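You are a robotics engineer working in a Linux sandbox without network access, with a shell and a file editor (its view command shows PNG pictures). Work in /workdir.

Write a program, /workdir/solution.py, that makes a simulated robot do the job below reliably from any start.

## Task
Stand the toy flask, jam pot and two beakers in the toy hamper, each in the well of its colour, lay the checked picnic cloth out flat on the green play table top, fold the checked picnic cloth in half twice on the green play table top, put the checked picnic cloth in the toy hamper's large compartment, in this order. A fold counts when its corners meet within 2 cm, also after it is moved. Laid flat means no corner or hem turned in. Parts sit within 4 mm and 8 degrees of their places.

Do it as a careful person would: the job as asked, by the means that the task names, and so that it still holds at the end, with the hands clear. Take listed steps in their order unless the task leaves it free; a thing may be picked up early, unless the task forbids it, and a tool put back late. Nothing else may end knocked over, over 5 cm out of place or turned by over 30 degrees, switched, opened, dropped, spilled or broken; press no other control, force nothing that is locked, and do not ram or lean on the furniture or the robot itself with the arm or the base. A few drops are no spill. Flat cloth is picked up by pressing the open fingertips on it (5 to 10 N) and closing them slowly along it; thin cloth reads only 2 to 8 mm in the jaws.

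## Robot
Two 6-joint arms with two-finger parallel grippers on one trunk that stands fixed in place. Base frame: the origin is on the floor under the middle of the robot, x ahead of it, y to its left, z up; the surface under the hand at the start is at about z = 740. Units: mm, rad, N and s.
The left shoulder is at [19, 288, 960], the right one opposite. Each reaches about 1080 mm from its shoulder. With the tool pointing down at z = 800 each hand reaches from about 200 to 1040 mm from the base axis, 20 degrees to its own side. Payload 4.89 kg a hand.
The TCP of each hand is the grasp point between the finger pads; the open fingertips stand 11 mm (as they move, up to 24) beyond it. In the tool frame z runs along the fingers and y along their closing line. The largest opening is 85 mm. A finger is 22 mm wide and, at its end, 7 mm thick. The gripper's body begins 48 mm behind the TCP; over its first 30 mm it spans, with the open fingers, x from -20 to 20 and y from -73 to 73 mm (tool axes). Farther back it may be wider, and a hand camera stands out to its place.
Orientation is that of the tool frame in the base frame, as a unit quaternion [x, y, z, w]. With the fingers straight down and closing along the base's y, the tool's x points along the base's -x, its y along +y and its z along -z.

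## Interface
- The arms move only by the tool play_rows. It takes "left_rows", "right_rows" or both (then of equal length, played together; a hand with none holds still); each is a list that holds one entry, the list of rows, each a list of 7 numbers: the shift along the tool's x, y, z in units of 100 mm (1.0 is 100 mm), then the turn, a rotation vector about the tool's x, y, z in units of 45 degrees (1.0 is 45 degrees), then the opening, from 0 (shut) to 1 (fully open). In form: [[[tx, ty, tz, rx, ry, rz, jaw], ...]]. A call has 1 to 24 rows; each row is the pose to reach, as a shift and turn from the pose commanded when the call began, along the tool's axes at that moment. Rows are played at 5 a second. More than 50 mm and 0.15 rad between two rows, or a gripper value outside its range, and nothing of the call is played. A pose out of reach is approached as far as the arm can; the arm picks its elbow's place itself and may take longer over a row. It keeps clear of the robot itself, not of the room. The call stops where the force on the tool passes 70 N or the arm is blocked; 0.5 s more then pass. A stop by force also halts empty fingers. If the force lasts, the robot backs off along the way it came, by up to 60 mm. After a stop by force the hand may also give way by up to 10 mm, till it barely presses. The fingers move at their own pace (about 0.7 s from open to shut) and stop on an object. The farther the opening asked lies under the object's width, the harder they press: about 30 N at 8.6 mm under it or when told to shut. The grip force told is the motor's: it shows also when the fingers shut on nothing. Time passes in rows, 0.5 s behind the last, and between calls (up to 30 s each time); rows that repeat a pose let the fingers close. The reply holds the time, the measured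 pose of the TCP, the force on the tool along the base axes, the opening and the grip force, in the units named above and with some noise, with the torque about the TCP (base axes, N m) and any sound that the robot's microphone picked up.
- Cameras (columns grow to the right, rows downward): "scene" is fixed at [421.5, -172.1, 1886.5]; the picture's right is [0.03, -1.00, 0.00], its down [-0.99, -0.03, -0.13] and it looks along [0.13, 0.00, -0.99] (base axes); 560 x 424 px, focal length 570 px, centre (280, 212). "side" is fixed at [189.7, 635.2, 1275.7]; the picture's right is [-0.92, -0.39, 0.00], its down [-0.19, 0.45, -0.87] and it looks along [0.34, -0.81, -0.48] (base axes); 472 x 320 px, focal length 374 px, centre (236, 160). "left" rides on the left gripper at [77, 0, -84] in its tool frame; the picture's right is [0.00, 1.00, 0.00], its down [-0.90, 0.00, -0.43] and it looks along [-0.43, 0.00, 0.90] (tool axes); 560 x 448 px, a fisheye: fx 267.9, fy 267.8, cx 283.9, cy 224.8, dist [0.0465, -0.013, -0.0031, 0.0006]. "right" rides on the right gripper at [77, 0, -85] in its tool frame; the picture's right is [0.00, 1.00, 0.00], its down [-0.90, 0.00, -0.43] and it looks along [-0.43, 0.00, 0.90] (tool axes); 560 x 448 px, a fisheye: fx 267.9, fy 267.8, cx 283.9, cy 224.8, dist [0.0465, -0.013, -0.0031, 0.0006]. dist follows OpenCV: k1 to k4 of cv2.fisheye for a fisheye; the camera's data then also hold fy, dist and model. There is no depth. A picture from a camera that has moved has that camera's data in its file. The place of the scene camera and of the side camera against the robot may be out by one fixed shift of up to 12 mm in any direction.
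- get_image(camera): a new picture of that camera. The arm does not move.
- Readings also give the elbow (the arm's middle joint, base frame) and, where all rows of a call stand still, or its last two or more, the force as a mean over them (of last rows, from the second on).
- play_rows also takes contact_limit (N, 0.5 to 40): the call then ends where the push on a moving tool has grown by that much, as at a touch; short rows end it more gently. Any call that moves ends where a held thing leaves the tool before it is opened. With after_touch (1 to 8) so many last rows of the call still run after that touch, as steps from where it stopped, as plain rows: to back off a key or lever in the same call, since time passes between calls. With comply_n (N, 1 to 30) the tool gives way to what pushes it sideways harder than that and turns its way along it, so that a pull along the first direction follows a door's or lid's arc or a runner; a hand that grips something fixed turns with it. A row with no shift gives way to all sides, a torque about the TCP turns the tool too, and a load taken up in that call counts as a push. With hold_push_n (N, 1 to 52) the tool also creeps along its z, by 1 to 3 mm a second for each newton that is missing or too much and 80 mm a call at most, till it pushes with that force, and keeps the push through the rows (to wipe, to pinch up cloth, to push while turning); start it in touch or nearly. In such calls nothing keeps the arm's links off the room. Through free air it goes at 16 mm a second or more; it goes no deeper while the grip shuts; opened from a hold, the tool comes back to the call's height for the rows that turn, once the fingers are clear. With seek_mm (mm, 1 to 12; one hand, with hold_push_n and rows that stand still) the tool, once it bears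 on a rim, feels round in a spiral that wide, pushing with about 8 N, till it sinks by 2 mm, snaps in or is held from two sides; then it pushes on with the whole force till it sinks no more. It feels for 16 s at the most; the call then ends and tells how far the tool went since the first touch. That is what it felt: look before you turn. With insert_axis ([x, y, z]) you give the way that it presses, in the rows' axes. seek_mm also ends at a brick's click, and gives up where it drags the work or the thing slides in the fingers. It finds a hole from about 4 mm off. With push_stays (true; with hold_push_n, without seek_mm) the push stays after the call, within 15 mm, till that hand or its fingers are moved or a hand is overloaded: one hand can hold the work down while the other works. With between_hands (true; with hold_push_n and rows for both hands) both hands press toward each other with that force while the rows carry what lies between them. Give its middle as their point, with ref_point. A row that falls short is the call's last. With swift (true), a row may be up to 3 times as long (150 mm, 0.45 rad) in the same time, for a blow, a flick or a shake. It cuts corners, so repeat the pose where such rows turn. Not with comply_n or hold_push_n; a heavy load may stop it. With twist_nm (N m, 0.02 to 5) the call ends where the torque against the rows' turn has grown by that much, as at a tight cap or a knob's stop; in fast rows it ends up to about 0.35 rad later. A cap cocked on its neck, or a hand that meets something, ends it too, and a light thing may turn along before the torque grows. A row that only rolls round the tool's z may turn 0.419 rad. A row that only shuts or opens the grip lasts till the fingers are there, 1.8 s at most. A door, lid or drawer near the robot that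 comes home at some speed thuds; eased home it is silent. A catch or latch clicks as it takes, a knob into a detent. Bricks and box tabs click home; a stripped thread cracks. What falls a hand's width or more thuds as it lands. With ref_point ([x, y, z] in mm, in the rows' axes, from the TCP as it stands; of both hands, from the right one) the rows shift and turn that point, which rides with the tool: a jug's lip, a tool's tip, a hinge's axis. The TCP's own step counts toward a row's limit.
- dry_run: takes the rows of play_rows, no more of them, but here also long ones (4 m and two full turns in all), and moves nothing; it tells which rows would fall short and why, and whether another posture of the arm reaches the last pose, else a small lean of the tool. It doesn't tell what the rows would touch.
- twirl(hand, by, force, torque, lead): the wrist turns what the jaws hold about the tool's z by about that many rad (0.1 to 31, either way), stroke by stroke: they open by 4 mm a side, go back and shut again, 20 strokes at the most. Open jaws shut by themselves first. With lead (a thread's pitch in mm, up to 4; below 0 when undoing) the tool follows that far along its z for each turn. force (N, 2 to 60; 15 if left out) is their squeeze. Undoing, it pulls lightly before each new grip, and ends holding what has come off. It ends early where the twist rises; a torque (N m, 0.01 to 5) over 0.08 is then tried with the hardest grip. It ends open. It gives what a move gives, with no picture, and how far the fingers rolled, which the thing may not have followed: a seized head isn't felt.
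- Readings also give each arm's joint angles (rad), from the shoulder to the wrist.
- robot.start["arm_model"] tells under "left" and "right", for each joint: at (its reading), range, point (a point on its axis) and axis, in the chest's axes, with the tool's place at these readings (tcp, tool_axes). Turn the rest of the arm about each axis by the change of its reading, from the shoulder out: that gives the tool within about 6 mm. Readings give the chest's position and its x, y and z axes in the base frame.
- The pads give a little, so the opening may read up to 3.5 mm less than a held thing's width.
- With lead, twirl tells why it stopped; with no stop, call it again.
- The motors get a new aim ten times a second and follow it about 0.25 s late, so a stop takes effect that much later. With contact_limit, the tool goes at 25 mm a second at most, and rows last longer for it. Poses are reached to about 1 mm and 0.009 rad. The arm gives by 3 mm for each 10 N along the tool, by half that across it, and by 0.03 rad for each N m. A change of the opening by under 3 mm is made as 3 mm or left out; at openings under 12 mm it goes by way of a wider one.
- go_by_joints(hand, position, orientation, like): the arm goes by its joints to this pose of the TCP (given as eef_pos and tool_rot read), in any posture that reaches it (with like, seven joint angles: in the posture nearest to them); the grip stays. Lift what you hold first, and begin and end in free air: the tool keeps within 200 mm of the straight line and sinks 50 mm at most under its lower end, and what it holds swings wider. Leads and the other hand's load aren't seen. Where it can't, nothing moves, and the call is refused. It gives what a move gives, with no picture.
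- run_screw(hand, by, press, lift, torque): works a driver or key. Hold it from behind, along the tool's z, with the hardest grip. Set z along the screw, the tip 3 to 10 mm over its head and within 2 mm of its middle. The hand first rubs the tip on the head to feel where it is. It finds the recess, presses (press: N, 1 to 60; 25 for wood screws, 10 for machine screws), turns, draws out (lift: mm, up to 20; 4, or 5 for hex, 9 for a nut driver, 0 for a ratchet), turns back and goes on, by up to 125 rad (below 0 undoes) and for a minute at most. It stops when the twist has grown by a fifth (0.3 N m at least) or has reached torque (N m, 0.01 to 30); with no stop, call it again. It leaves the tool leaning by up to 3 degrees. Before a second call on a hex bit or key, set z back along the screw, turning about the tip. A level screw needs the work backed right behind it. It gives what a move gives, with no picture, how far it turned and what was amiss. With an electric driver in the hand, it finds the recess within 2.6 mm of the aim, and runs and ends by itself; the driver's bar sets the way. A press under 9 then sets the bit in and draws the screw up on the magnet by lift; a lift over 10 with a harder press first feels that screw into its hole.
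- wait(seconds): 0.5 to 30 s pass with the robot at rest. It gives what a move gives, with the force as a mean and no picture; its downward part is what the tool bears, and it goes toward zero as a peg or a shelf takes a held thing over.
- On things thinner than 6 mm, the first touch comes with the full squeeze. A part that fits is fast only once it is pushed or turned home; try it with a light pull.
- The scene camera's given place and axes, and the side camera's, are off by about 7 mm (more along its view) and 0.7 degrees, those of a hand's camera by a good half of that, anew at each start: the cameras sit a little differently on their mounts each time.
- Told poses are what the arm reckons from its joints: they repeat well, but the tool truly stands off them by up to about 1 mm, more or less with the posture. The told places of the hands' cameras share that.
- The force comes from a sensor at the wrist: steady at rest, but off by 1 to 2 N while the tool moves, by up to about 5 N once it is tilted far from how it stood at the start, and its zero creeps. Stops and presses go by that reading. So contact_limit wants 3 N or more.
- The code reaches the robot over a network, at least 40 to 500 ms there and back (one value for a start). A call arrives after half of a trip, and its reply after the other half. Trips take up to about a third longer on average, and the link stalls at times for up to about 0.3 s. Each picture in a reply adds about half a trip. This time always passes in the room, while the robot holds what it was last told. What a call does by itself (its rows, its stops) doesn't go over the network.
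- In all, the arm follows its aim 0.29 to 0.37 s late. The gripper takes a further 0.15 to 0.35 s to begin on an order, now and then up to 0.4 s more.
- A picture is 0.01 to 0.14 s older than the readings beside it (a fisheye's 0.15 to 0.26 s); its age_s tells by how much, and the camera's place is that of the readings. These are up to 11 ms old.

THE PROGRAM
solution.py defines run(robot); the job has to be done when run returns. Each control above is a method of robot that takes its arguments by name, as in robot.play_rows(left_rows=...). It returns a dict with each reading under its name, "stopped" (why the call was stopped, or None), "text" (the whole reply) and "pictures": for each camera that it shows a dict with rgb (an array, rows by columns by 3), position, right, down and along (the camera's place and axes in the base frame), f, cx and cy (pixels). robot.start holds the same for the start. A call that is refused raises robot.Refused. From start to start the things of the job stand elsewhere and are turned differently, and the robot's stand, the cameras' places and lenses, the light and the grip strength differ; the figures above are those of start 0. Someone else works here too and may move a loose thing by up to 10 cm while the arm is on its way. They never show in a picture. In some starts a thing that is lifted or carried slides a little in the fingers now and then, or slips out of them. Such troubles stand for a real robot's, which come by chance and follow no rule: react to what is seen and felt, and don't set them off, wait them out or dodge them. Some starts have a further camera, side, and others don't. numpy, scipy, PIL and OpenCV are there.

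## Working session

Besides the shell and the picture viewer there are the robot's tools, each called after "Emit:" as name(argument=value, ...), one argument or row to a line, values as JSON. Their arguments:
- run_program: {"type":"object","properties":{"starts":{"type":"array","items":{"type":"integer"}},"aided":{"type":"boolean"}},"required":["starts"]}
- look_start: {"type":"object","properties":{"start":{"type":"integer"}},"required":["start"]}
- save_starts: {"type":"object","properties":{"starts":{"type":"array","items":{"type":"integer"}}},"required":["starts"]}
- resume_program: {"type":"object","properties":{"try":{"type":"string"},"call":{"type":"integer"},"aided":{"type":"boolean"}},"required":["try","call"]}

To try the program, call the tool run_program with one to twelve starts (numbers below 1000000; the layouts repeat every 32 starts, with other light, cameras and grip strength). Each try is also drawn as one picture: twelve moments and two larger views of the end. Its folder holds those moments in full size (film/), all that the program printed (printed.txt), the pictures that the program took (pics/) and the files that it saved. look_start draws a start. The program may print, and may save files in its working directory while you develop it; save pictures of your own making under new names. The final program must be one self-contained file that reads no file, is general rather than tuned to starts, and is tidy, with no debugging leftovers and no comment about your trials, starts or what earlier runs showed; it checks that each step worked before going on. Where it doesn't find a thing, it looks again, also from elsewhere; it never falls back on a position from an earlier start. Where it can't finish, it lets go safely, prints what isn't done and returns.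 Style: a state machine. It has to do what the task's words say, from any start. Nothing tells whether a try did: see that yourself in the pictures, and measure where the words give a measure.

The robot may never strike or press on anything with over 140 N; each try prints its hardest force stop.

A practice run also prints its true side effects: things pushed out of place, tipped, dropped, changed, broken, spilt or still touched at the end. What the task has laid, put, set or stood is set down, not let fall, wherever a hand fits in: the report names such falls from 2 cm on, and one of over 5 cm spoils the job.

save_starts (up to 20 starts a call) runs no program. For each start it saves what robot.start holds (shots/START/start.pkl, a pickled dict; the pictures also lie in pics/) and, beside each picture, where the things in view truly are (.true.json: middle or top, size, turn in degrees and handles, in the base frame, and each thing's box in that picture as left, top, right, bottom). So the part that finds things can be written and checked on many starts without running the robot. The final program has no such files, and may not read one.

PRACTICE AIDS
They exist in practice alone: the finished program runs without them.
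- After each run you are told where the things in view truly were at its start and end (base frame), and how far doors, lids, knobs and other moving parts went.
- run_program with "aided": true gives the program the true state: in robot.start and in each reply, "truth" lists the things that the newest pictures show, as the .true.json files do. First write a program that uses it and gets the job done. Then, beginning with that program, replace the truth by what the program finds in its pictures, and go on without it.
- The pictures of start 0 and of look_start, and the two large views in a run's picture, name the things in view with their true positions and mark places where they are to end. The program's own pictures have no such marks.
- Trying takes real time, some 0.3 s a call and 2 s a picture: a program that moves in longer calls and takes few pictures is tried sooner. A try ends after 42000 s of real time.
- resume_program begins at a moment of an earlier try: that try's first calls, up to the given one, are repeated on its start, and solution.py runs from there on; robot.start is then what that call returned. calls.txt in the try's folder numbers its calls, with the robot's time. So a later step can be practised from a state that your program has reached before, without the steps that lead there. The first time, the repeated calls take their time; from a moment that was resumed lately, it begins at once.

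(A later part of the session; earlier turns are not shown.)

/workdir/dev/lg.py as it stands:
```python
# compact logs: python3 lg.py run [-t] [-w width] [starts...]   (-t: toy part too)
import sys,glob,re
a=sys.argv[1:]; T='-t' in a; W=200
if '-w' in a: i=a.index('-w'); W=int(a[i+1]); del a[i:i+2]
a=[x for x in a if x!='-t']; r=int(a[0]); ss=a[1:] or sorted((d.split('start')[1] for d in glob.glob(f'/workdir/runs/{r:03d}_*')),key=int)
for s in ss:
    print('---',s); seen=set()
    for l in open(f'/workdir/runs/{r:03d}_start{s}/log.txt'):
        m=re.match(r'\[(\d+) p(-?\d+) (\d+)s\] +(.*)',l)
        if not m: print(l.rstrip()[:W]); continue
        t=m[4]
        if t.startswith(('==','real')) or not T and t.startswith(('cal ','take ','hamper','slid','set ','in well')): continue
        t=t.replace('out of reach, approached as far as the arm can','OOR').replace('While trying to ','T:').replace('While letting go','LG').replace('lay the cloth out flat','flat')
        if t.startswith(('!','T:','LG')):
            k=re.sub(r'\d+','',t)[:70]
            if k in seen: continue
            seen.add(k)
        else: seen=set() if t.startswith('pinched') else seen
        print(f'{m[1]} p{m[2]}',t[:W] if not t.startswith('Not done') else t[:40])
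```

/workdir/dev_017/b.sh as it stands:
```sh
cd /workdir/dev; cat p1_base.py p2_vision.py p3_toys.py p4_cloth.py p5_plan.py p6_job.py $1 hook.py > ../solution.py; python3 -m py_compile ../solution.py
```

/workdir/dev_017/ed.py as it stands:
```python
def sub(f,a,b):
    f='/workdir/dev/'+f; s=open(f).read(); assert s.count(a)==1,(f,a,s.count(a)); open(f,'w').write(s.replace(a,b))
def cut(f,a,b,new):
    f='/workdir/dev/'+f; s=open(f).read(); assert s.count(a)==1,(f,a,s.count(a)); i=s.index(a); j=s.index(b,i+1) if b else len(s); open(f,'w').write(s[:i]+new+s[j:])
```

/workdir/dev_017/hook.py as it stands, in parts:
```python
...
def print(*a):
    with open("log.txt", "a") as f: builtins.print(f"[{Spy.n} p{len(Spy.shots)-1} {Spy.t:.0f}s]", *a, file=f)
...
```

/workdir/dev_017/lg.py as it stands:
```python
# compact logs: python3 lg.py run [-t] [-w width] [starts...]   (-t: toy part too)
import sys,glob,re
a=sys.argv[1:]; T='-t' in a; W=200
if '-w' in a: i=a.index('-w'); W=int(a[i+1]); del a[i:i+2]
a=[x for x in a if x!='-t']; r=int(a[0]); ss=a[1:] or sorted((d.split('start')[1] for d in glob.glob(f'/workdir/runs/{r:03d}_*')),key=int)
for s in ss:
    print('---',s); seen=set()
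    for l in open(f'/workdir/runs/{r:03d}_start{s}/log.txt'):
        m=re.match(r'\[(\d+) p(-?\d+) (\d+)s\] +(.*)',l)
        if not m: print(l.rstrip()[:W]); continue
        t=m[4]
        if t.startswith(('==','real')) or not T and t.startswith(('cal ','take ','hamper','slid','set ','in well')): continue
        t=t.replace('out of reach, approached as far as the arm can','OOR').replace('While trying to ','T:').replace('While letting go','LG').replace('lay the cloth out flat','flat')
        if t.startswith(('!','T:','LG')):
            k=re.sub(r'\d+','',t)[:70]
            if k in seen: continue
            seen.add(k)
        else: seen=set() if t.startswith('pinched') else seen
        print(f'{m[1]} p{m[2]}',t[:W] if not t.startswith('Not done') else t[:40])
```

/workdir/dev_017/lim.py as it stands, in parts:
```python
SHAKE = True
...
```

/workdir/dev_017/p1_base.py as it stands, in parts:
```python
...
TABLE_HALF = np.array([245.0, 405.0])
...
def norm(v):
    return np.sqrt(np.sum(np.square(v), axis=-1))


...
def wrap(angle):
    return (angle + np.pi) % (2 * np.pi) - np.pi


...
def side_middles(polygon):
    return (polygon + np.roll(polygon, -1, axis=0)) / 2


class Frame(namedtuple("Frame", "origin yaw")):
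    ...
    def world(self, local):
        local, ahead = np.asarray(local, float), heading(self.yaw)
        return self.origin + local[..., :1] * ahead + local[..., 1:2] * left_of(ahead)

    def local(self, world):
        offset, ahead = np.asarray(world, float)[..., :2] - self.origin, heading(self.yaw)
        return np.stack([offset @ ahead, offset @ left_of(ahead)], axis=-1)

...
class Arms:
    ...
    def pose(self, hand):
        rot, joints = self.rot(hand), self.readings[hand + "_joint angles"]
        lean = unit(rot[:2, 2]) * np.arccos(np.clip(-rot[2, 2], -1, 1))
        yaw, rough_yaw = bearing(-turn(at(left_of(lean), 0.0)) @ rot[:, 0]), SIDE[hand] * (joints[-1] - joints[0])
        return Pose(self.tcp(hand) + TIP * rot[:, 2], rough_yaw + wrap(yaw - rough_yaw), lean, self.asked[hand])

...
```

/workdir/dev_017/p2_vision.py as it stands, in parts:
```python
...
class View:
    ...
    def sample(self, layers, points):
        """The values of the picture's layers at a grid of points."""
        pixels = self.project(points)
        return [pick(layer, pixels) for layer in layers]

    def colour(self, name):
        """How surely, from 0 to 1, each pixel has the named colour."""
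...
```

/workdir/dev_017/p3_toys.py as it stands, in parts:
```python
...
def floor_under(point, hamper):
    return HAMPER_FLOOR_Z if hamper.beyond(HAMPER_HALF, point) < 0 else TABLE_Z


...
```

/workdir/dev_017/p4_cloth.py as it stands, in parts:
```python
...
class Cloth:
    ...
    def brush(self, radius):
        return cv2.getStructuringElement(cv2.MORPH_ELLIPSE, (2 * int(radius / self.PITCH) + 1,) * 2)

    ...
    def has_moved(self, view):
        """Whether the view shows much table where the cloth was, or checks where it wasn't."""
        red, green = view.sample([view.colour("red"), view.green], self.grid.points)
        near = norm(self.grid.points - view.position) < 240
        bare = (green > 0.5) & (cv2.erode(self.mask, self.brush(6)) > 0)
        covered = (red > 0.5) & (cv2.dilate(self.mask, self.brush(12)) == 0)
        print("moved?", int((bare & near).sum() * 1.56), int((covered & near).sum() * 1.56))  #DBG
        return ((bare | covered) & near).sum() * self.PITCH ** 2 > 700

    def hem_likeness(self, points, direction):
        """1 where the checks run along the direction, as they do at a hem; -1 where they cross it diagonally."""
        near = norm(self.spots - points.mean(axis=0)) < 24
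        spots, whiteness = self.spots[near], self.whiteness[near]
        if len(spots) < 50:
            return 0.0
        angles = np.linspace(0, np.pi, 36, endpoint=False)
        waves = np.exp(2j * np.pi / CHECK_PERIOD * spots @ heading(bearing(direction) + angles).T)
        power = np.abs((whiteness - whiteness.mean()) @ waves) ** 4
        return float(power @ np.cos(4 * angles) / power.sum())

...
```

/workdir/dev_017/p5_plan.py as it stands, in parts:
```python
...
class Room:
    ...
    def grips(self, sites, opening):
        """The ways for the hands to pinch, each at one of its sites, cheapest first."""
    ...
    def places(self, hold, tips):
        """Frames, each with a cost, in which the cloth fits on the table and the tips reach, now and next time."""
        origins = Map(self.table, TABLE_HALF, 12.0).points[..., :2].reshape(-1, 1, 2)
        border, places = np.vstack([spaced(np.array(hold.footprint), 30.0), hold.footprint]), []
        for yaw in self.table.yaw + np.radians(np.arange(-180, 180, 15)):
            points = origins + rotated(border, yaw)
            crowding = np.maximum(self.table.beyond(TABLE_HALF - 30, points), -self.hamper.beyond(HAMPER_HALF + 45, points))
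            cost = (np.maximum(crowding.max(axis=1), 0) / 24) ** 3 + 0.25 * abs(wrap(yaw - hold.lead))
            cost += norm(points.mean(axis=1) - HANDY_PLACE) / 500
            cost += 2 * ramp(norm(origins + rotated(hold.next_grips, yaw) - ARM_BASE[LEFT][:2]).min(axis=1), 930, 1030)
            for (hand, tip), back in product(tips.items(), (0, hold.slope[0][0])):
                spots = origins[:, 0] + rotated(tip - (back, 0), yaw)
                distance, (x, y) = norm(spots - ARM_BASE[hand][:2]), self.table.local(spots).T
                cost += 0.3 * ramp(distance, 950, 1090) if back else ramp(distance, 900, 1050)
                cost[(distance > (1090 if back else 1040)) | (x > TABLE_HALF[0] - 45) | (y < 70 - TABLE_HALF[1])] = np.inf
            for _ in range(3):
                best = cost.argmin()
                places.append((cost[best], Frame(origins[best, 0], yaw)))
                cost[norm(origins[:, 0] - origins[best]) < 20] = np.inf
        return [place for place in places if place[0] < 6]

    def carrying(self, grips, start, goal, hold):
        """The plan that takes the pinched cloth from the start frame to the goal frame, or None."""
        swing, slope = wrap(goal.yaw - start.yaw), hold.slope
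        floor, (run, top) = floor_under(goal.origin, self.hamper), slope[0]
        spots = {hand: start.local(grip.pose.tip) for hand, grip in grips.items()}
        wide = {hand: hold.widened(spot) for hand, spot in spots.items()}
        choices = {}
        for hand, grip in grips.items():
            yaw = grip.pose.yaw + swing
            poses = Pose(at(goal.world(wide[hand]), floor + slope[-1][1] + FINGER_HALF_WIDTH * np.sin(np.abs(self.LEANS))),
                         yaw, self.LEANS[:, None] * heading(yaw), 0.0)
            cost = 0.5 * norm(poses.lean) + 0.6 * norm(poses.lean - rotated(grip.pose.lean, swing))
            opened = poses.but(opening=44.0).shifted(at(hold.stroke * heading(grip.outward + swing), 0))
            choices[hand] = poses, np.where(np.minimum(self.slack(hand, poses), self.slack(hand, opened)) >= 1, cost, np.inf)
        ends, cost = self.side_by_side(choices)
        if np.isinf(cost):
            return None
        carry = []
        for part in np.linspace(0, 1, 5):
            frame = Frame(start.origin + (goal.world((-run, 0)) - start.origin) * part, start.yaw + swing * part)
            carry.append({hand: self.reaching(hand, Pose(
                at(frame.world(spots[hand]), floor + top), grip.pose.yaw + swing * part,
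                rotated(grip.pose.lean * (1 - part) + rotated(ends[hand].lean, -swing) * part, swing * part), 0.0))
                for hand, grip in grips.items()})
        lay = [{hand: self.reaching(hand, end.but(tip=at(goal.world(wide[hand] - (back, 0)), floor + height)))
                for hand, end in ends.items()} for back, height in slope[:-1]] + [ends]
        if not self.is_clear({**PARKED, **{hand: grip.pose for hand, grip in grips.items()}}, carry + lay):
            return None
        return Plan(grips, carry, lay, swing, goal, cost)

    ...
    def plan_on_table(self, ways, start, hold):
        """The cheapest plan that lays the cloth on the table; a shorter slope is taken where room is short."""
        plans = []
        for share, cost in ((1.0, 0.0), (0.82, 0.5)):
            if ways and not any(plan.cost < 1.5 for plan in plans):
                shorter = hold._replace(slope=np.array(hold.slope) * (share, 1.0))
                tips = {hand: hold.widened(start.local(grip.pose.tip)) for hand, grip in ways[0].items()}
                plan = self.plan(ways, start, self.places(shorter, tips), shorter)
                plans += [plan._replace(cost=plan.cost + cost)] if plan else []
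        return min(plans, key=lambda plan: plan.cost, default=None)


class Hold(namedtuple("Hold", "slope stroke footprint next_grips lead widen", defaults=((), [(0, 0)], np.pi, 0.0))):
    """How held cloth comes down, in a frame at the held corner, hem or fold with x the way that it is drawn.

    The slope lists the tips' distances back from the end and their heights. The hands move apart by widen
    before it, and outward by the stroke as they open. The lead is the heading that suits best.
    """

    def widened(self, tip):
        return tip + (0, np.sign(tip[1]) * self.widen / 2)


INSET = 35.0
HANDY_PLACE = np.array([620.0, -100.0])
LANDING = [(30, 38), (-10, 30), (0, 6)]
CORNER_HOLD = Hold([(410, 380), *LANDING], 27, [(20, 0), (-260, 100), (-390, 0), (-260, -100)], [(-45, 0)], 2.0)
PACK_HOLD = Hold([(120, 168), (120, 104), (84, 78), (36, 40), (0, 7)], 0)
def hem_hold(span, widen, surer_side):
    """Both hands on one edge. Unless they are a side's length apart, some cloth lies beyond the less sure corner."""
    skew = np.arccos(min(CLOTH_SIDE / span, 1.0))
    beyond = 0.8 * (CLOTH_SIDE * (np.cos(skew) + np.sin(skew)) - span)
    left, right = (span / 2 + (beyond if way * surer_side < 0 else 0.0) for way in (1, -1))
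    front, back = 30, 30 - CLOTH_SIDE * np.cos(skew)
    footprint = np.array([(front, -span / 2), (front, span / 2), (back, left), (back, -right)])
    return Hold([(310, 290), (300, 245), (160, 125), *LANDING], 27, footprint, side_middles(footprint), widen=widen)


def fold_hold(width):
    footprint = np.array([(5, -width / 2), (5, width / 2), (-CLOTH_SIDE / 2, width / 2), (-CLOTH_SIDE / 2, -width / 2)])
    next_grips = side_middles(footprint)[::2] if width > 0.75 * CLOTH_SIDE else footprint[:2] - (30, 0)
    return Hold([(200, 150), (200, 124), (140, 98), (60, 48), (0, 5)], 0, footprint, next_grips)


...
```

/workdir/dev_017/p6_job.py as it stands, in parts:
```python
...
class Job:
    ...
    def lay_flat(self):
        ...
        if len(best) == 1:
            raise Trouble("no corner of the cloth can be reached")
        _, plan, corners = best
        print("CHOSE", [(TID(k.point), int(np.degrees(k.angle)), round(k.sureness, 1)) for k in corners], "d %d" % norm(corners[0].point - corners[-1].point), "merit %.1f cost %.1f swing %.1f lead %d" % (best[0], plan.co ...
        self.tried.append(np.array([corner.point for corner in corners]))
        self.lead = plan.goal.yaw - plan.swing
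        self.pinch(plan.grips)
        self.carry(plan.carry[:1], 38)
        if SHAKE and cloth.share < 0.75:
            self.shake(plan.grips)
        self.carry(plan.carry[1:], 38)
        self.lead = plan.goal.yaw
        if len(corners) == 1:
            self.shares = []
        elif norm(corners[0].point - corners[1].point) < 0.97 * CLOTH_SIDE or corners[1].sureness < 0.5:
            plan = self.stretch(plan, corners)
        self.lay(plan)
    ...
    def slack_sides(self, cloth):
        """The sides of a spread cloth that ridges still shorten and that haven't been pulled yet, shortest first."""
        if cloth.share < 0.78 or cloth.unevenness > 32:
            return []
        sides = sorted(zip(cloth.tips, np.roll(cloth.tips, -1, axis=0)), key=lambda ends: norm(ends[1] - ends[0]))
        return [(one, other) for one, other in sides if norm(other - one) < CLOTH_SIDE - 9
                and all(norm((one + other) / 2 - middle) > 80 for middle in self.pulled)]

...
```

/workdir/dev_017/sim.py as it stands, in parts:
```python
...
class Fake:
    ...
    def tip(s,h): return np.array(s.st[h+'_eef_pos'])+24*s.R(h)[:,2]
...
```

```bash
cd /workdir; cat dev/p3_toys.py; cat dev/rs.py dev/x1.py dev/lc.sh dev/vs.py dev/crop.py dev/ld.py
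```

```text
# ---------------------------------------------------------------------------------------- hamper and toys

class Toy(namedtuple("Toy", "name colour contrast well_y grip_at body cap")):
    """A round toy; its coloured body and its white cap are each given as rings of (height, radius)."""

    @property
    def well(self):
        return np.array([WELL_ROW_X, self.well_y])

    @property
    def height(self):
        return max(height for height, _ in self.body + self.cap)

    @property
    def radius(self):
        return max(radius for _, radius in self.body + self.cap)


TOYS = (Toy("flask", "blue", (-1.0, 0.0, 1.0), 72.0, 50.0, ((0, 16), (54, 16), (68, 14)), ((68, 14), (82, 12.3))),
        Toy("jam pot", "purple", (0.2, -1.0, 0.8), -72.0, 36.0, ((0, 17), (41, 17)), ((41, 17), (48, 17))),
        Toy("yellow beaker", "yellow", (0.5, 0.5, -1.0), 24.0, 38.0, ((0, 14.5), (50, 17.3)), ()),
        Toy("pink beaker", "pink", (0.7, -1.0, 0.3), -24.0, 38.0, ((0, 14.5), (50, 17.3)), ()))


def find_hamper(view, table):
    """The frame in the middle of the hamper, the straw-coloured rectangle on the table, or None."""
    grid = Map(table, TABLE_HALF, 1.5, HAMPER_RIM_Z)
    votes = view.sample([(view.colour("straw") - view.green) * view.clear], grid.points)[0]
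    return find_rectangle(votes, grid, HAMPER_HALF, np.arange(-40, 41, 1.0))


def find_well(view, toy, hamper):
    """The middle of the well's rim, as exactly as the view shows it."""
    layer = cv2.GaussianBlur(view.rgb @ (np.float32(toy.contrast) + np.float32(0.17)), (0, 0), 0.8)
    spokes, radii = heading(np.linspace(0, 2 * np.pi, 48, endpoint=False)), np.arange(13.0, 24.1, 0.25)
    centre = hamper.world(toy.well)
    for _ in range(3):
        profiles, clear = view.sample([layer, view.clear], at(centre + radii[:, None, None] * spokes, WELL_RIM_Z))
        crest = radii[cv2.blur(profiles, (1, 9)).argmax(axis=0)]
        points = (centre + crest[:, None] * spokes)[clear.min(axis=0) > 0.5]
        if len(points) < 36:
            return None
        circle = least_squares(lambda c: norm(points - c[:2]) - c[2], [*centre, WELL_RADIUS], loss="cauchy", f_scale=0.6)
        centre = circle.x[:2]
    coloured = view.sample([view.colour(toy.colour)], at(points, WELL_RIM_Z))[0].mean() > 0.4
    return at(centre, WELL_RIM_Z) if coloured and np.median(np.abs(circle.fun)) < 0.8 else None


def calibrate(views, hamper):
    """The mounting error of a hand's camera and the hamper's frame that make all views of the wells agree."""
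    sights = [(view, toy, find_well(view, toy, seen)) for view, seen in views for toy in TOYS]
    sights = [(view, toy, view.project(centre)) for view, toy, centre in sights if centre is not None]
    if len(sights) < 9:
        raise Trouble("the wells are not seen clearly")

    def misfit(numbers):
        frame = Frame(numbers[6:8], numbers[8])
        for view, _ in views:
            view.remount(numbers[:6])
        pixels = [view.project(at(frame.world(toy.well), WELL_RIM_Z)) - pixel for view, toy, pixel in sights]
        return np.concatenate([np.ravel(pixels) / 0.4, numbers[:3] / 5.0, numbers[3:6] / 0.008])

    found = least_squares(misfit, [*np.zeros(6), *hamper.origin, hamper.yaw], loss="soft_l1",
                          x_scale=[1, 1, 1, 0.003, 0.003, 0.003, 1, 1, 0.003])
    misfit(found.x)
    print("cal", len(sights), found.x[:3], np.degrees(found.x[3:6]), found.x[6:8], np.degrees(found.x[8]).round(2), "rms", (found.fun[:-6].std() * .4).round(2))  #DBG
    return found.x[:6], Frame(found.x[6:8], found.x[8])


class Sighting(namedtuple("Sighting", "toy middle axis")):
    """A toy at a place, with its axis pointing from its foot to its top."""

    def level(self, height):
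        """The point of the axis that far above the foot."""
        return self.middle + (height - self.toy.height / 2) * self.axis

    @property
    def upright(self):
        return self.axis[2] > 0.9

    def hulls(self, view):
        """The points around the body, and around the cap, as the view would show them."""
        across = unit(np.cross(self.axis, [1.0, 0.0, 0.0] if self.upright else UP))
        circle = heading(np.linspace(0, 2 * np.pi, 36, endpoint=False)) @ [across, np.cross(self.axis, across)]
        parts = [np.vstack([self.level(height) + radius * circle for height, radius in rings])
                 for rings in (self.toy.body, self.toy.cap) if rings]
        return [part[cv2.convexHull(view.project(part).astype(np.float32), returnPoints=False)[:, 0]] for part in parts]

    def labels(self, view):
        """A picture with 1 on the body and 2 on the cap."""
        labels = np.zeros(view.clear.shape, np.uint8)
        parts = list(enumerate(self.hulls(view), 1))
        cap_in_front = (view.position - self.level(self.toy.body[-1][0])) @ self.axis > 0
        for label, hull in parts if cap_in_front else parts[::-1]:
            cv2.fillConvexPoly(labels, np.round(view.project(hull) * 16).astype(np.int32), label, shift=4)
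        return labels

    def likeness(self, view, colour):
        """1 where the colour fills the body and no more, and the cap is white."""
        labels = self.labels(view) * (view.clear > 0)
        body, cap = labels == 1, labels == 2
        rim = (cv2.dilate(labels, np.ones((11, 11))) > 0) & (cv2.dilate(labels, np.ones((3, 3))) == 0)
        found = colour[body].sum() + view.white[cap].sum() - colour[rim].sum()
        return float(found / max(np.count_nonzero(labels), 150))

    def edges(self, view, reach):
        """Points of the outline with their normals in the picture, and the pixels of the nearest true edges."""
        labels, points, normals = self.labels(view), [], []
        for label, hull in enumerate(self.hulls(view), 1):
            outline = spaced(hull, 2.0, view.project(hull))
            pixels = view.project(outline)
            outward = -left_of(unit(np.roll(pixels, -1, axis=0) - np.roll(pixels, 1, axis=0)))
            inside, outside = (pick(labels, pixels + way * outward, cv2.INTER_NEAREST) for way in (-1.5, 1.5))
            shown = (inside == label) & (outside < label) & (pick(view.clear, pixels) > 0.5)
            points.append(outline[shown])
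            normals.append(outward[shown])
        points, normals = np.vstack(points), np.vstack(normals)
        steps = np.arange(-reach, reach + 0.1, 0.25)
        lines = view.project(points)[:, None] + steps[:, None] * normals[:, None]
        change = pick(view.rgb, lines + normals[:, None]) - pick(view.rgb, lines - normals[:, None])
        strength = norm(change - 0.5 * change.mean(axis=-1, keepdims=True)) * (1 - 0.5 * (steps / reach) ** 2)
        sharp = strength.max(axis=1) > 6
        return points[sharp], normals[sharp], lines[np.arange(len(lines)), strength.argmax(axis=1)][sharp]

    def fitted(self, view, shifts, turns=()):
        """The sighting, shifted along and turned about the given directions till it lies on the view's edges."""
        shifts, turns, sighting = np.reshape(shifts, (-1, 3)), np.reshape(turns, (-1, 3)) / 30.0, self
        for reach in (7.0, 5.0, 3.0, 2.0):
            points, normals, pixels = sighting.edges(view, reach)

            def misfit(numbers):
                shift, rot = numbers[:len(shifts)] @ shifts, turn(numbers[len(shifts):] @ turns)
                moved = view.project(sighting.middle + shift + (points - sighting.middle) @ rot.T)
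                return np.concatenate([np.sum((moved - pixels) * normals, axis=-1), 0.3 * numbers])

            found = least_squares(misfit, np.zeros(len(shifts) + len(turns)), loss="cauchy", f_scale=reach / 3).x
            sighting = Sighting(self.toy, sighting.middle + found[:len(shifts)] @ shifts,
                                turn(found[len(shifts):] @ turns) @ sighting.axis)
        return sighting


def floor_under(point, hamper):
    return HAMPER_FLOOR_Z if hamper.beyond(HAMPER_HALF, point) < 0 else TABLE_Z


def colour_outside_well(view, toy, hamper):
    ring = hamper.world(toy.well + (WELL_RADIUS + 5) * heading(np.arange(0, 6.3, 0.3)))
    well = view.project(np.vstack([at(ring, HAMPER_FLOOR_Z), at(ring, WELL_RIM_Z)]))
    return cv2.fillConvexPoly(view.colour(toy.colour), cv2.convexHull(well.astype(np.int32)), 0)


def find_toy(view, toy, table, hamper):
    """The toy as it stands or lies outside its well, or None."""
    colour = colour_outside_well(view, toy, hamper) * view.clear
    solid = cv2.morphologyEx((colour > 0.5).astype(np.uint8), cv2.MORPH_OPEN, np.ones((3, 3)))
    _, _, sizes, centres = cv2.connectedComponentsWithStats(cv2.morphologyEx(solid, cv2.MORPH_CLOSE, np.ones((7, 7))))
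    on_table = table.beyond(TABLE_HALF, view.on_level(centres, WELL_RIM_Z)) < 5
    blobs = [blob for blob in np.argsort(-sizes[:, -1]) if blob and on_table[blob] and sizes[blob, -1] > 60]
    guesses = []
    for blob in blobs[:2]:
        floor = floor_under(view.on_level(centres[blob], WELL_RIM_Z), hamper)
        for axis in (UP, *at(heading(np.radians(np.arange(0, 360, 20))), 0)):
            z = floor + (toy.height / 2 if axis[2] else toy.radius - 0.5)
            guess = Sighting(toy, view.on_level(centres[blob], z), axis)
            for _ in range(2):
                body = np.argwhere((guess.labels(view) == 1) & (view.clear > 0))
                drawn = body.mean(axis=0)[::-1] if len(body) else centres[blob]
                guess = guess._replace(middle=guess.middle + view.on_level(centres[blob], z) - view.on_level(drawn, z))
            guesses.append(guess)

    def merit(sighting):
        return sighting.likeness(view, colour) + 0.05 * sighting.upright

    likely = sorted(guesses, key=lambda guess: -merit(guess) - guess.upright)[:len(blobs[:2]) + 4]
    best = max((guess.fitted(view, LEVEL_AXES, () if guess.upright else UP) for guess in likely), key=merit, default=None)
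    return best if best and merit(best) > 0.5 else None
# build solution.py for a resume: python3 rs.py run start STATE [extra.py]   (extra may define exp(job))
import sys,pickle,os,numpy as np
r,s,state=int(sys.argv[1]),sys.argv[2],sys.argv[3]
K=pickle.load(open(f'/workdir/runs/{r:03d}_start{s}/shots.pkl','rb'))['keep']
src=f'''

def _init(self, robot, plain=Job.__init__):
    robot.start = dict(robot.start, pictures={{}}); plain(self, robot)
    hamper = Frame(np.array({list(map(float,K['hamper'][0]))}), {float(K['hamper'][1])})
    self.room = Room(Frame(hamper.origin + [75, -268], 0.0), hamper); self.arms.mount_error = np.array({list(map(float,K['cal']))})
    KEEP.update(cal=self.arms.mount_error, hamper=tuple(hamper))
    if "{state}" != "STAND_TOYS": self.room.stood = list(TOYS)
Job.__init__ = _init
Job.survey = lambda self: exp(self) or State.{state}
def exp(job): pass
'''
for f in sys.argv[4:]: src+=open('/workdir/dev/'+f).read()
open('/workdir/dev/_rs.py','w').write(src); os.system('sh /workdir/dev/b.sh _rs.py')

def LR(job, tag):
    job.arms.look("left"); job.arms.look("right"); print(" ", tag, TS(), [(job.arms.pose(h).tip - (0, 0, 740)).round(1) for h in HANDS], [job.arms.readings[h + "_contact_force"] for h in HANDS])
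def pull(job, cloth, pin, end, extra=6):
    arms, room = job.arms, job.room
    way = unit(end - pin); inward = left_of(way) * np.sign(left_of(way) @ (cloth.centre - pin))
    sites = [Site(at(pin + 25 * way + 14 * inward, TABLE_Z + 8), bearing(way), 0.0), Site(at(end - 9 * way + 14 * inward, TABLE_Z + 8), bearing(way), 0.0)]
    ways = [(w, order) for order in ((LEFT, RIGHT), (RIGHT, LEFT)) for w in room.grips({h: [s] for h, s in zip(order, sites)}, 0.0)]
    grips, order = min(ways, key=lambda e: sum(g.cost for g in e[0].values()))
    poses = {h: g.pose for h, g in grips.items()}
    job.travel(poses)
    arms.move(poses, hold=5, hold_push_n=5)
    LR(job, "pressed")
    poses = arms.poses(); d = CLOTH_SIDE - norm(end - pin) + extra
    arms.move(poses, {order[0]: poses[order[0]], order[1]: poses[order[1]].shifted(at(way * d, 0))}, step=6, hold=1, hold_push_n=5)
    LR(job, "pulled %d" % d)
    job.lift(HANDS, 40, 0.0); job.cloth = None
def exp(job):
    arms = job.arms
    cloth = job.see_cloth()
    corners = sorted([k for k in cloth.corners if TID(k.point) != "-"], key=lambda k: k.point[0])[:2]
    plan = min(job.spreading_plans(cloth, corners), key=lambda p: p.cost)
    job.pinch(plan.grips); LR(job, "pinched")
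    job.carry(plan.carry, 38); LR(job, "hung")
    arms.move(*plan.lay[:-1], step=30); LR(job, "low")
    arms.move(plan.lay[-1], step=8); LR(job, "laid")
    outward = {hand: grip.outward + plan.swing for hand, grip in plan.grips.items()}
    poses = arms.poses(); openings = np.array([0, 0, 0, 14, 21, 28, 35, 42, 48, 48])
    arms.move(*({hand: pose.but(opening=jaw).shifted(at(27 * jaw / openings[-1] * heading(outward[hand]), 0)) for hand, pose in poses.items()} for jaw in openings), hold_push_n=4)
    LR(job, "opened")
    job.lift(outward, 40, 48); LR(job, "lifted")
    job.cloth_place = plan.goal.world((-CLOTH_SIDE / 2, 0))
    for side in (1, -1):
        cloth = job.see_cloth(); c = TC()[:, :2]; loc = plan.goal.local(c)
        two = sorted([i for i in range(4) if loc[i, 1] * side > 0], key=lambda i: loc[i, 0])
        pull(job, cloth, c[two[0]], c[two[1]])
    job.see_cloth()
    return State.DONE
python3 /workdir/dev/lg.py "$@" -w 220 | grep -v -e ' laid ' -e ' taut ' -e 'moved?' -e ' opened ' -e 'shaken' | sed -E 's/SEE ([-0-9]+,[-0-9]+,[-0-9]+ ){4}/SEE /; s/ True \[/ [/; s/ of \[.*//; s/ merit [-0-9.]+//; s/pinched (\[[^]]*\]) \[\(.(.)., ([0-9.]+), [^)]*\)(, \(.(.)., ([0-9.]+), [^)]*\))?\]/pin \1 \3 \6/; s/\. +/ /g; s/ share/ sh/; s/; the commanded.*//; s/stretched/str/; s/\[\([-0-9.]+, [-0-9.]+\), \([-0-9.]+, [-0-9.]+\)\]$//' | awk '{ if ($3=="CHOSE"||$3=="pin"||$3=="str"||$3=="pulled") { $1="";$2=""; printf " |%s", $0 } else printf "\n%s", $0 }'; echo
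# survey pictures with perception overlay: python3 vs.py ncols scale half run:start:idx,...
import sys,os; os.system('rm -f /workdir/dev/m.png')
from vc import *
def shot(r,s,k):
    d=f'/workdir/runs/{int(r):03d}_start{s}'; S=pickle.load(open(d+'/shots.pkl','rb'))
    al=sorted(f for f in glob.glob(d+'/pics/*.png') if '/000_' not in f)[-len(S['shots']):]; sh=S['shots'][k]
    v=View(loadpic(al[k]),S['keep'].get('cal',np.array((-2.1,-3.7,-2.1,-.0052,-.0035,.0035))) if sh['cam']=='right' else np.zeros(6)); h=Frame(*S['keep'].get('hamper',(np.array([599.,89]),0.)))
    return v,h,Frame(h.origin+[75,-268],0.),sh
def tcl(sh):
    t=[t for t in sh['truth'] or [] if t['name']=='checked picnic cloth']; return t[0] if t else {}
if __name__=='__main__':
    ims=[]
    for a in sys.argv[4:]:
        r,s,ks=a.split(':')
        for k in ks.split(','):
            v,h,table,sh=shot(r,s,int(k)); c=Cloth(v,table,h); t=tcl(sh)
            ims.append(draw(v,table,c,int(sys.argv[3]),t.get('own_corners'),f"{s}:p{k} {t.get('lies_open','')} a{c.share:.2f}"))
    mont(ims,int(sys.argv[1]),'/workdir/dev/m.png',float(sys.argv[2]))
# python3 crop.py ncols scale x0 y0 x1 y1 run:start:idx,...
import os; os.system('rm -f /workdir/dev/m.png')
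import sys,glob,cv2
from mont import mont
nc=int(sys.argv[1]); sc=float(sys.argv[2]); x0,y0,x1,y1=map(int,sys.argv[3:7]); ims=[]
for a in sys.argv[7:]:
    r,s,ks=a.split(':')
    al=sorted(f for f in glob.glob(f'/workdir/runs/{int(r):03d}_start{s}/pics/*.png') if '/000_' not in f)
    for k in [k for k in ks.split(',') if not k.isdigit() or int(k)<len(al)]:
        im=cv2.imread(al[int(k)])[y0:y1,x0:x1,::-1].copy(); cv2.putText(im,f'{s}:p{k}',(3,14),0,.5,(255,255,0),2); ims.append(im)
mont(ims,nc,'/workdir/dev/m.png',sc)
# loaders for saved runs
from vs import *
np.set_printoptions(precision=1,suppress=True,linewidth=200,legacy="1.25")
def toolpose(s,v,cam='right'):
    st=pickle.load(open(f'/workdir/shots/{s}/start.pkl','rb')); p=st['pictures'][cam]
    ax=lambda p:np.column_stack([p[n] for n in('right','down','along')])
    R0=Rotation.from_quat(st[cam+'_tool_rot']).as_matrix(); M=R0.T@ax(p); m=R0.T@(np.array(p['position'])-st[cam+'_eef_pos'])
    R=ax(v.picture)@M.T; return v.picture['position']-R@m,R
TN=('toy flask','toy beaker','toy jam pot')
```

```bash
cd /workdir/dev; cp -r /workdir/dev /workdir/dev_017 2>/dev/null; cat ed.py; cat sim.py; python3 lg.py 17 -w 260 30 | tail -32
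```

```text
def sub(f,a,b):
    f='/workdir/dev/'+f; s=open(f).read(); assert s.count(a)==1,(f,a,s.count(a)); open(f,'w').write(s.replace(a,b))
def cut(f,a,b,new):
    f='/workdir/dev/'+f; s=open(f).read(); assert s.count(a)==1,(f,a,s.count(a)); i=s.index(a); j=s.index(b,i+1) if b else len(s); open(f,'w').write(s[:i]+new+s[j:])
# crude offline world: perfect motion, flat rendering, canned cloth behaviour. python3 sim.py [-v] starts...
import os,json,sys,time
exec(open('/workdir/solution.py').read())
os.makedirs("/tmp/s%d"%os.getpid(),exist_ok=True); os.chdir("/tmp/s%d"%os.getpid())
COL=dict(blue=(40,90,200),purple=(130,80,190),yellow=(220,185,40),pink=(225,110,165))
class Fake:
    class Refused(Exception): pass
    def __init__(s,n):
        s.start=pickle.load(open(f'/workdir/shots/{n}/start.pkl','rb')); s.st={k:v for k,v in s.start.items() if k!='pictures'}; s.st.update(text='',stopped=None)
        T=list({str(t.get('centre',t.get('top'))):t for c in('left','right','scene') for t in json.load(open(f'/workdir/shots/{n}/pics/000_{c}.true.json'))['things']}.values()); g=lambda nm:[t for t in T if t['name']==nm]
        s.table=Frame(np.array(g('green play table top')[0]['top'][:2]),0.); s.h=Frame(s.table.origin-[75,-268],0.); s.rng=np.random.default_rng(n)
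        s.toys=[Sighting(toy,np.array(t['centre']),UP) for toy,t in zip(TOYS,g('toy flask')+g('toy jam pot')+g('toy beaker'))]; s.held=None
        if LIE: k=n%4; s.toys[k]=Sighting(TOYS[k],at(s.toys[k].middle,756.5),at(heading(s.rng.uniform(0,6.3)),0))
        c=np.array(g('checked picnic cloth')[0]['centre'][:2]); s.cf=Frame(c,s.rng.uniform(0,6.3)); s.poly=np.array([(80,80),(20,80),(-50,50),(-75,0),(-60,-55),(0,-75),(55,-50),(80,20.)]); s.stage='heap'
        s.yaw={h:0. for h in HANDS}; s.hold={}; s.trail=[]; s.room=Room(s.table,s.h); s.worst=[99,99]; s.log=[]
        p=s.start['pictures']['right']; s.p=p; ax=np.column_stack([p[k] for k in('right','down','along')]); R0=s.R(RIGHT); s.M=R0.T@ax; s.m=R0.T@(np.array(p['position'])-s.st['right_eef_pos'])
        v=View(p,np.zeros(6)); v.axes=np.diag([1,1,-1.]); v.position=np.zeros(3); s.rays=v.on_level(np.moveaxis(np.mgrid[:448,:560][::-1],0,-1),-1)*[1,1,-1]
    def R(s,h): return Rotation.from_quat(s.st[h+'_tool_rot']).as_matrix()
    def tip(s,h): return np.array(s.st[h+'_eef_pos'])+24*s.R(h)[:,2]
    def play_rows(s,**kw):
        H=[h for h in HANDS if h+'_rows' in kw]; rows={h:np.array(kw[h+'_rows'][0]) for h in H}; p0={h:(np.array(s.st[h+'_eef_pos']),s.R(h)) for h in H}; stop=None; N=len(rows[H[0]]); assert 1<=N<=24
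        for h in H:
            r=np.vstack([np.zeros(7),rows[h]]); rs=Rotation.from_rotvec(r[:,3:6]*np.pi/4)
            if norm(np.diff(r[:,:3],axis=0)).max()>(1.5 if kw.get('swift') else .5) or (rs[:-1].inv()*rs[1:]).magnitude().max()>.15 or r[:,6].min()<0 or r[:,6].max()>1: raise s.Refused('step')
        s.st['time_s']+=.9+4*('hold_push_n' in kw)
        for i in range(N):
            for h in H:
                old=s.R(h); op=s.tip(h); R=p0[h][1]@turn(rows[h][i,3:6]*np.pi/4); s.st[h+'_eef_pos']=p0[h][0]+p0[h][1]@rows[h][i,:3]*100; s.st[h+'_tool_rot']=Rotation.from_matrix(R).as_quat()
                s.yaw[h]-=Rotation.from_matrix(old.T@R).as_rotvec()[2]; s.st[h+'_joint angles']=[-SIDE[h]*s.yaw[h],0]; w=rows[h][i,6]*85; tip=s.tip(h); dt=max(.2,norm(tip-op)/25*('contact_limit' in kw))
                if h==RIGHT:
                    if s.held is None and 20<w<31:
                        for k,t in enumerate(s.toys):
                            if norm(t.level(t.toy.grip_at)-tip)<18: s.held=(k,(t.middle-tip)@R,t.axis@R)
                    if s.held:
                        k,m,a=s.held; t=s.toys[k]=s.toys[k]._replace(middle=tip+R@m,axis=R@a)
                        if w>36: s.held=None
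                        else: w=2*t.toy.radius-.3
                        if 'contact_limit' in kw and t.level(0)[2]<floor_under(t.middle,s.h)+2: stop='as was asked'
                if w==0 and 'hold_push_n' in kw and h not in s.hold and s.st[h+'_width']>5: s.hold[h]=1; s.trail=[]
                if w==0 and 'hold_push_n' in kw and not s.hold and i and s.stage=='flat':
                    k=norm(s.cf.world(s.poly)-tip[:2]).argmin(); s.poly[k]+=.85*(s.cf.local(tip)-s.cf.local(op))
                if w>10 and h in s.hold:
                    if all(k in H for k in s.hold): s.drop(); s.hold={}
                    else: del s.hold[h]
                s.st[h+'_width']=2. if h in s.hold else w
            s.st['time_s']+=dt
            if s.hold: s.trail.append(np.mean([s.tip(h) for h in s.hold],0))
            if len(s.hold)==2 and 'contact_limit' in kw and norm(s.tip(LEFT)-s.tip(RIGHT))>(290 if s.stage=='kite' else 266): stop='as was asked'
            A=Arms.__new__(Arms); A.readings=s.st; A.asked={h:s.st[h+'_width'] for h in HANDS}; P=A.poses(); s.yaw={h:float(P[h].yaw) for h in HANDS}
            if i%2 or i==N-1:
                w=[min(s.room.slack(h,P[h]) for h in H),gap_between(*(Posture(h,P[h]).balls for h in HANDS))]
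                if min(w)<-3 and min(w)<min(s.worst): print('TIGHT',np.round(w),P[LEFT].numbers,P[RIGHT].numbers)
                s.worst=np.minimum(s.worst,w)
            if stop: break
        return dict(s.st,stopped=stop)
    def drop(s):
        m=s.trail[-1]; far=[p for p in s.trail if norm((p-m)[:2])>70]
        if not far: return
        lead=bearing(m-far[-1]); L=290
        if len(s.hold)==1: s.stage,o,P='kite',70,[(0,0),(-300,85),(-400,0),(-290,-95)]
        elif s.stage=='kite':
            a=.41; sg=s.rng.choice([1,-1]); s.stage,o='as',65; f=Frame(np.array([0,158.]),-a); P=f.world([(0,0),(-L,0),(-L,-L),(-L*np.tan(a),-L)]); f=Frame(np.array([0,158.]),a); P=np.array([(0,0),(-L,0),(-L,-L),(-L*np.tan(a),-L)])
            s.cf=Frame(Frame(m[:2]+o*heading(lead),lead).world((0,158*sg)),lead+a*sg); s.poly=P*[1,sg]; s.log.append(s.stage); return
        elif s.stage in('as','heap'): s.stage,o,P='flat',70,[(-20,L/2),(-L,L/2),(-L,-L/2),(-25,-L/2)]
        elif s.stage=='flat': s.stage,o,P='half',12,[(0,L/2),(-L/2,L/2),(-L/2,-L/2),(0,-L/2)]
        else: s.stage,o,P=dict(half='quarter').get(s.stage,'packed'),12+32*(s.stage!='half'),[(0,L/4),(-L/2,L/4),(-L/2,-L/4),(0,-L/4)]
        s.cf=Frame(m[:2]+o*heading(lead),lead+s.rng.normal()*.02); s.poly=np.array(P,float); s.log.append(s.stage)
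    def get_image(s,camera):
        assert camera==RIGHT
        R=s.R(RIGHT); ax=R@s.M; pos=np.array(s.st['right_eef_pos'])+R@s.m; d=s.rays@ax.T; hit=lambda z:(pos+d*((z-pos[2])/np.minimum(d[...,2:],-1e-3)))[...,:2]
        im=np.full((448,560,3),150,np.uint8); g=hit(741); im[s.table.beyond(TABLE_HALF,g)<0]=(120,148,128)
        l=s.cf.local(g); mk=cv2.fillPoly(np.zeros((1000,1000),np.uint8),[np.round(s.poly+500).astype(np.int32)],1); c=pick(mk,np.clip(l+500,-5,1005))>.5
        cl=np.array([(200,200,200),(190,120,120),(170,45,45)])[((l//10)%2).sum(-1).astype(int)]
        if s.stage!='packed': im[c]=cl[c]
        im[(s.h.beyond(HAMPER_HALF,hit(770))<0)|(s.h.beyond(HAMPER_HALF,g)<0)]=(185,170,135)
        if s.stage=='packed': im[c]=cl[c]
        w=hit(758)
        for t in TOYS: im[np.abs(norm(w-s.h.world(t.well))-18.5)<1.3]=COL[t.colour]
        pic=dict(s.p,rgb=im,position=pos,right=ax[:,0],down=ax[:,1],along=ax[:,2]); v=View(pic,np.zeros(6))
        for t in sorted(s.toys,key=lambda t:-norm(t.middle-pos)):
            lb=t.labels(v); im[lb==1]=COL[t.toy.colour]; im[lb==2]=205
        return dict(pictures={camera:pic},text='')
V='-v' in sys.argv; LIE='-l' in sys.argv
for n in [int(a) for a in sys.argv[1:] if a[0]!='-']:
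    open('log.txt','w'); f=Fake(n); t0=time.time(); Spy.n=0; run(f); L=open('log.txt').read().split('\n')
    if V: builtins.print('\n'.join(l[:230] for l in L if '==' not in l))
    import re
    builtins.print(n,f.h.origin.astype(int),' '.join(f.log),'%ds'%f.st['time_s'],'cpu%d'%(time.time()-t0),np.round(f.worst),'costs',' '.join(m[1]+'@'+m[2] for l in L for m in [re.search(r'cost (\S+) swing \S+ lead (\S+)',l)] if m),[l[-110:] for l in L if 'While' in l or 'Error' in l or 'TIGHT' in l][:2],flush=True)
82 p31 SEE 623,-286,1 541,-200,3 720,-282,2 826,-169,1 open 0.37 top 37 share 0.39 True [170. 302. 170. 302.] unev 91.4
82 p31 CHOSE [(1, 97, 1.0)] d 0 merit 0.8 cost 0.8 swing -1.3 lead 150 out [-41] of [(0, 1.0), (2, 1.0), (1, 1.0), (3, 0.0)]
85 p31 pinched [2.4] [('r', 2.4, 3.6, 0.0, 0.1)]
87 p32 unshaken 585,-228,130 566,-198,368 518,-182,241 602,-151,62 open 0.12 top 408
91 p33 shaken 579,-227,130 566,-198,369 525,-222,235 593,-157,58 open 0.13 top 409
95 p34 laid 661,-368,1 484,-194,1 502,-358,1 787,-325,1 open 0.51 top 40
97 p34 opened [(-1.0, 2.1)]
100 p35 SEE 659,-367,1 472,-160,1 502,-359,1 786,-324,1 open 0.53 top 39 share 0.56 True [282. 109. 312. 221.] unev 21.5
100 p35 CHOSE [(2, 90, 1.0), (3, 84, 1.0)] d 286 merit 2.3 cost 0.7 swing -1.7 lead -180 out [8, 1] of [(2, 1.0), (0, 0.1), (3, 1.0), (1, 0.5), ('-', 0.4)]
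103 p35 pinched [6.8, 2.0] [('r', 2.0, 4.0, 0.0, 0.0), ('l', 2.0, 2.3, 0.0, 0.0)]
105 p36 unshaken 792,-286,49 507,-305,38 494,-329,278 782,-301,277 open 0.12 top 304
109 p37 shaken 798,-285,46 510,-319,36 495,-331,279 783,-301,277 open 0.11 top 304
113 p38 laid 752,-465,1 764,-172,1 512,-155,1 511,-448,1 open 0.86 top 23
115 p38 opened [(-1.3, 5.2), (-1.7, 4.6)]
118 p39 SEE 752,-465,1 764,-172,1 470,-158,1 466,-452,1 open 0.98 top 8 share 1.03 True [288. 293. 297. 296.] unev 4.0
118 p39 plan cost 0.5 swing 0.0 lead -180 [ 550. -306.] yaws [-1.6, -1.6] end leans [0.0, 0.0]
120 p40 moved? 90 0
122 p40 pinched [3.2, 2.4] [('l', 2.8, 2.2, 0.0, 0.0), ('r', 2.4, 3.1, 0.0, 0.0)]
124 p41 hung 746,-460,30 764,-169,17 753,-159,18 717,-448,42 open 0.11 top 164
128 p42 SEE 666,-462,1 691,-172,1 689,-168,1 651,-460,1 open 0.48 top 28 share 0.50 True [138. 294. 148. 299.] unev 10.7
128 p42 plan cost 1.2 swing -1.5 lead -180 [ 550. -234.] yaws [-0.1, -0.1] end leans [0.0, 0.4]
130 p43 moved? 0 40
132 p43 pinched [2.8, 4.0] [('l', 2.8, 2.6, 0.0, 0.3), ('r', 4.0, 8.6, 0.4, 0.3)]
134 p44 hung 740,-289,15 759,-281,16 756,-278,8 740,-270,10 open 0.08 top 177
140 p46 SEE 676,-292,1 679,-290,2 684,-289,1 681,-276,1 open 0.25 top 21 share 0.27 True [153. 151. 150. 150.] unev 9.4
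140 p46 plan cost 0.0 swing -0.1 lead 179 [570.2 -16.7] yaws [-1.5, 1.7] end leans [0.0, 0.0]
142 p47 moved? 170 0
144 p47 pinched [4.0, 10.0] [('l', 4.0, 2.6, 0.0, 0.0), ('r', 10.0, 3.9, 0.0, 0.0)]
147 p48 hung 725,-54,28 740,-64,72 740,-61,66 731,-50,55 open 0.08 top 197
149 p49 laid 726,-50,4 704,-67,21 706,-66,21 718,-57,18 open 0.2 top 38
151 p49 opened [(2.3, 5.1), (3.9, 3.9)]
154 p50 END 727,-50,4 715,-66,19 716,-65,19 723,-57,17 open 0.21 top 33 share 0.22 [144. 138. 131. 126.] unev 12.5
```

View /workdir/start0/pics/000_side.png

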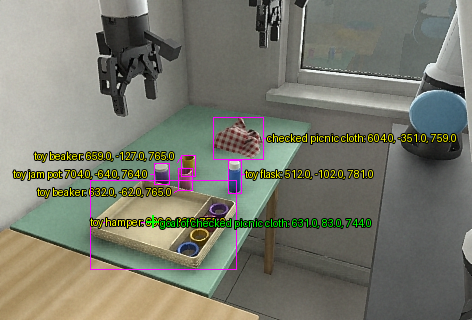

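```bash
cd /workdir/dev; cat > e.py <<'EOF'
from ed import *
f='p5_plan.py'
sub(f,'''        for yaw in self.table.yaw + np.radians(np.arange(-180, 180, 15)):''','''        for yaw in self.table.yaw + np.radians((0, 15) if hold.dip else np.arange(-180, 180, 15)):''')
sub(f,'''product(tips.items(), (0, hold.slope[0][0])):''','''product(tips.items(), (0,) if hold.dip else (0, hold.slope[0][0])):''')
sub(f,'''        swing, slope = wrap(goal.yaw - start.yaw), hold.slope
        floor, (run, top) = floor_under(goal.origin, self.hamper), slope[0]
        spots = {hand: start.local(grip.pose.tip) for hand, grip in grips.items()}
        wide = {hand: hold.widened(spot) for hand, spot in spots.items()}
''','''        spots = {hand: start.local(grip.pose.tip) for hand, grip in grips.items()}
        wide = {hand: hold.widened(spot) for hand, spot in spots.items()}
        to_edge = TABLE_HALF[0] + self.table.local(goal.world(list(wide.values())))[:, 0].max()
        swing, slope = wrap(goal.yaw - start.yaw), hold.over_edge(to_edge) if hold.dip else hold.slope
        floor, (run, top) = floor_under(goal.origin, self.hamper), slope[0]
''')
cut(f,'''        """The cheapest plan that lays the cloth on the table; a''','''        return min(plans, key=lambda plan: plan.cost, default=None)''','''        """The cheapest plan that lays the cloth on the table: over its edge, else down a long or a short slope."""
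        plans, plain = [], hold._replace(dip=0.0)
        kinds = [(plain, 1.5), (plain._replace(slope=np.array(hold.slope) * (0.82, 1.0)), 2.0)]
        for kind, cost in [(hold, 0.0), *kinds] if hold.dip else [(kind, cost - 1.5) for kind, cost in kinds]:
            if ways and not any(plan.cost < cost + 1.0 for plan in plans):
                tips = {hand: hold.widened(start.local(grip.pose.tip)) for hand, grip in ways[0].items()}
                plan = self.plan(ways, start, self.places(kind, tips), kind)
                plans += [plan._replace(cost=plan.cost + cost)] if plan else []
''')
sub(f,'''"slope stroke footprint next_grips lead widen", defaults=((), [(0, 0)], np.pi, 0.0))''','''"slope stroke footprint next_grips lead widen dip", defaults=((), [(0, 0)], 0.0, 0.0, 0.0))''')
sub(f,'''        return tip + (0, np.sign(tip[1]) * self.widen / 2)
''','''        return tip + (0, np.sign(tip[1]) * self.widen / 2)

    def over_edge(self, distance):
        """The slope that first dips the free hem below the table's edge, which combs it backward."""
        rest = [(back, height) for back, height in self.slope if height < self.dip]
        return [(distance + 50, self.slope[0][1]), (distance + 50, self.dip), (distance - 30, self.dip), *rest]
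''')
sub(f,'''(60, 48), (0, 5)], 0, footprint, next_grips)''','''(60, 48), (0, 5)], 0, footprint, next_grips, dip=65.0)''')
sub(f,'''side_middles(footprint), widen=widen)''','''side_middles(footprint), 0.0, widen, 120.0)''')
sub('p6_job.py','if SHAKE and cloth.share','if cloth.share')
cut('p4_cloth.py','''        """Whether the view shows much table where''','''    def hem_likeness''','''        """Whether the view shows bare table where the cloth was, or checks where it wasn't."""
        red, green = view.sample([view.colour("red"), view.green], self.grid.points)
        near = norm(self.grid.points - view.position) < 240
        bare = (green > 0.5) & (cv2.dilate((red > 0.5).astype(np.uint8), self.brush(16)) == 0)
        bare = (cv2.erode(bare.astype(np.uint8), self.brush(3)) > 0) & (cv2.erode(self.mask, self.brush(6)) > 0)
        covered = (red > 0.5) & (cv2.dilate(self.mask, self.brush(12)) == 0)
        print("moved?", int((bare & near).sum() * 1.56), int((covered & near).sum() * 1.56))  #DBG
        return (covered & near).sum() * self.PITCH ** 2 > 700

''')
EOF
python3 e.py; sh b.sh; grep -h 'moved?' ../runs/017*/log.txt | awk '{printf "%s/%s ", $5,$6}'; echo; time python3 sim.py 0 24 2 30 14 15 5 4 12
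```

```text
1340/1 1658/0 1219/0 928/0 7/1 85/0 137/0 0/9 0/123 2800/0 31/0 39/0 3163/0 241/1 35/3 0/1 90/0 0/40 170/0 202/0 480/0 513/0 32/1 580/0 293/0 179/0 0/0 1510/0 148/0 4937/0 0/0 769/0 1018/0 1012/0 
0 [600  83] kite as flat half quarter packed 382s cpu33 [1. 8.] costs 0.7@150 0.7@0 2.3@-90 0.3@0 0.9@0 1.0@90 []
24 [ 500 -117] kite as flat half quarter packed 419s cpu34 [1. 8.] costs 0.9@150 2.7@0 3.1@0 0.7@0 1.5@0 1.0@359 []
2 [500  83] kite as flat half quarter packed 389s cpu33 [ 1. 12.] costs 0.4@135 0.7@0 2.3@-90 0.3@0 0.8@0 1.0@89 []
30 [600 -17] kite as flat half quarter packed 387s cpu37 [ 1. 13.] costs 0.6@135 0.9@0 2.7@-90 0.5@0 1.1@0 1.0@359 []
14 [ 650 -167] kite as flat half quarter kite as flat half quarter kite as flat half quarter kite as flat half quarter kite as flat half quarter 1468s cpu105 [ 1. 10.] costs 1.2@119 2.7@0 4.8@-180 2.2@0 2.5@0 0.9@135 2.7@0 4.3@-180 2.3@0 2.5@0 0.9@135 2.6@0 4.3@-180 2.2@0 2.4@0 0.9@135 2.7@0 4.9@-180 2.2@0 2.5@0 0.9@135 2.7@0 4.3@-180 2.2@0 2.5@0 ["[114 p190 261s] While trying to draw the cloth's sides taut: a side of the cloth is out of the hands' reach", "[201 p201 535s] While trying to draw the cloth's sides taut: a side of the cloth is out of the hands' reach"]
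15 [850  33] kite as flat half quarter kite as flat half quarter kite as flat half quarter kite as flat half quarter kite as flat half quarter 1507s cpu183 [-0.  3.] costs 1.0@105 2.7@0 5.2@-105 5.5@-105 4.7@0 0.7@119 3.3@0 5.2@-105 5.3@-105 5.3@75 0.7@119 3.4@0 5.2@-105 5.4@-105 5.1@14 0.8@119 3.6@0 5.5@-105 4.8@90 4.4@90 0.7@119 3.4@0 5.5@-105 4.8@90 3.3@0 ["[114 p269 266s] While trying to draw the cloth's sides taut: a side of the cloth is out of the hands' reach", "[203 p280 554s] While trying to draw the cloth's sides taut: a side of the cloth is out of the hands' reach"]
5 [750 -17] kite as flat half quarter packed 381s cpu36 [ 1. 17.] costs 1.0@119 2.0@0 3.8@-180 0.9@0 1.5@0 1.0@360 []
4 [800  83] kite as flat half quarter packed 384s cpu30 [-0.  6.] costs 0.7@119 1.7@0 3.1@-90 0.4@0 1.2@0 1.0@359 []
12 [700 -17] kite as flat half quarter packed 386s cpu36 [ 1. 13.] costs 0.7@119 1.6@0 3.1@-180 0.5@0 1.2@0 1.0@359 []
real	8m52.005s
user	9m5.940s
sys	0m3.750s
```

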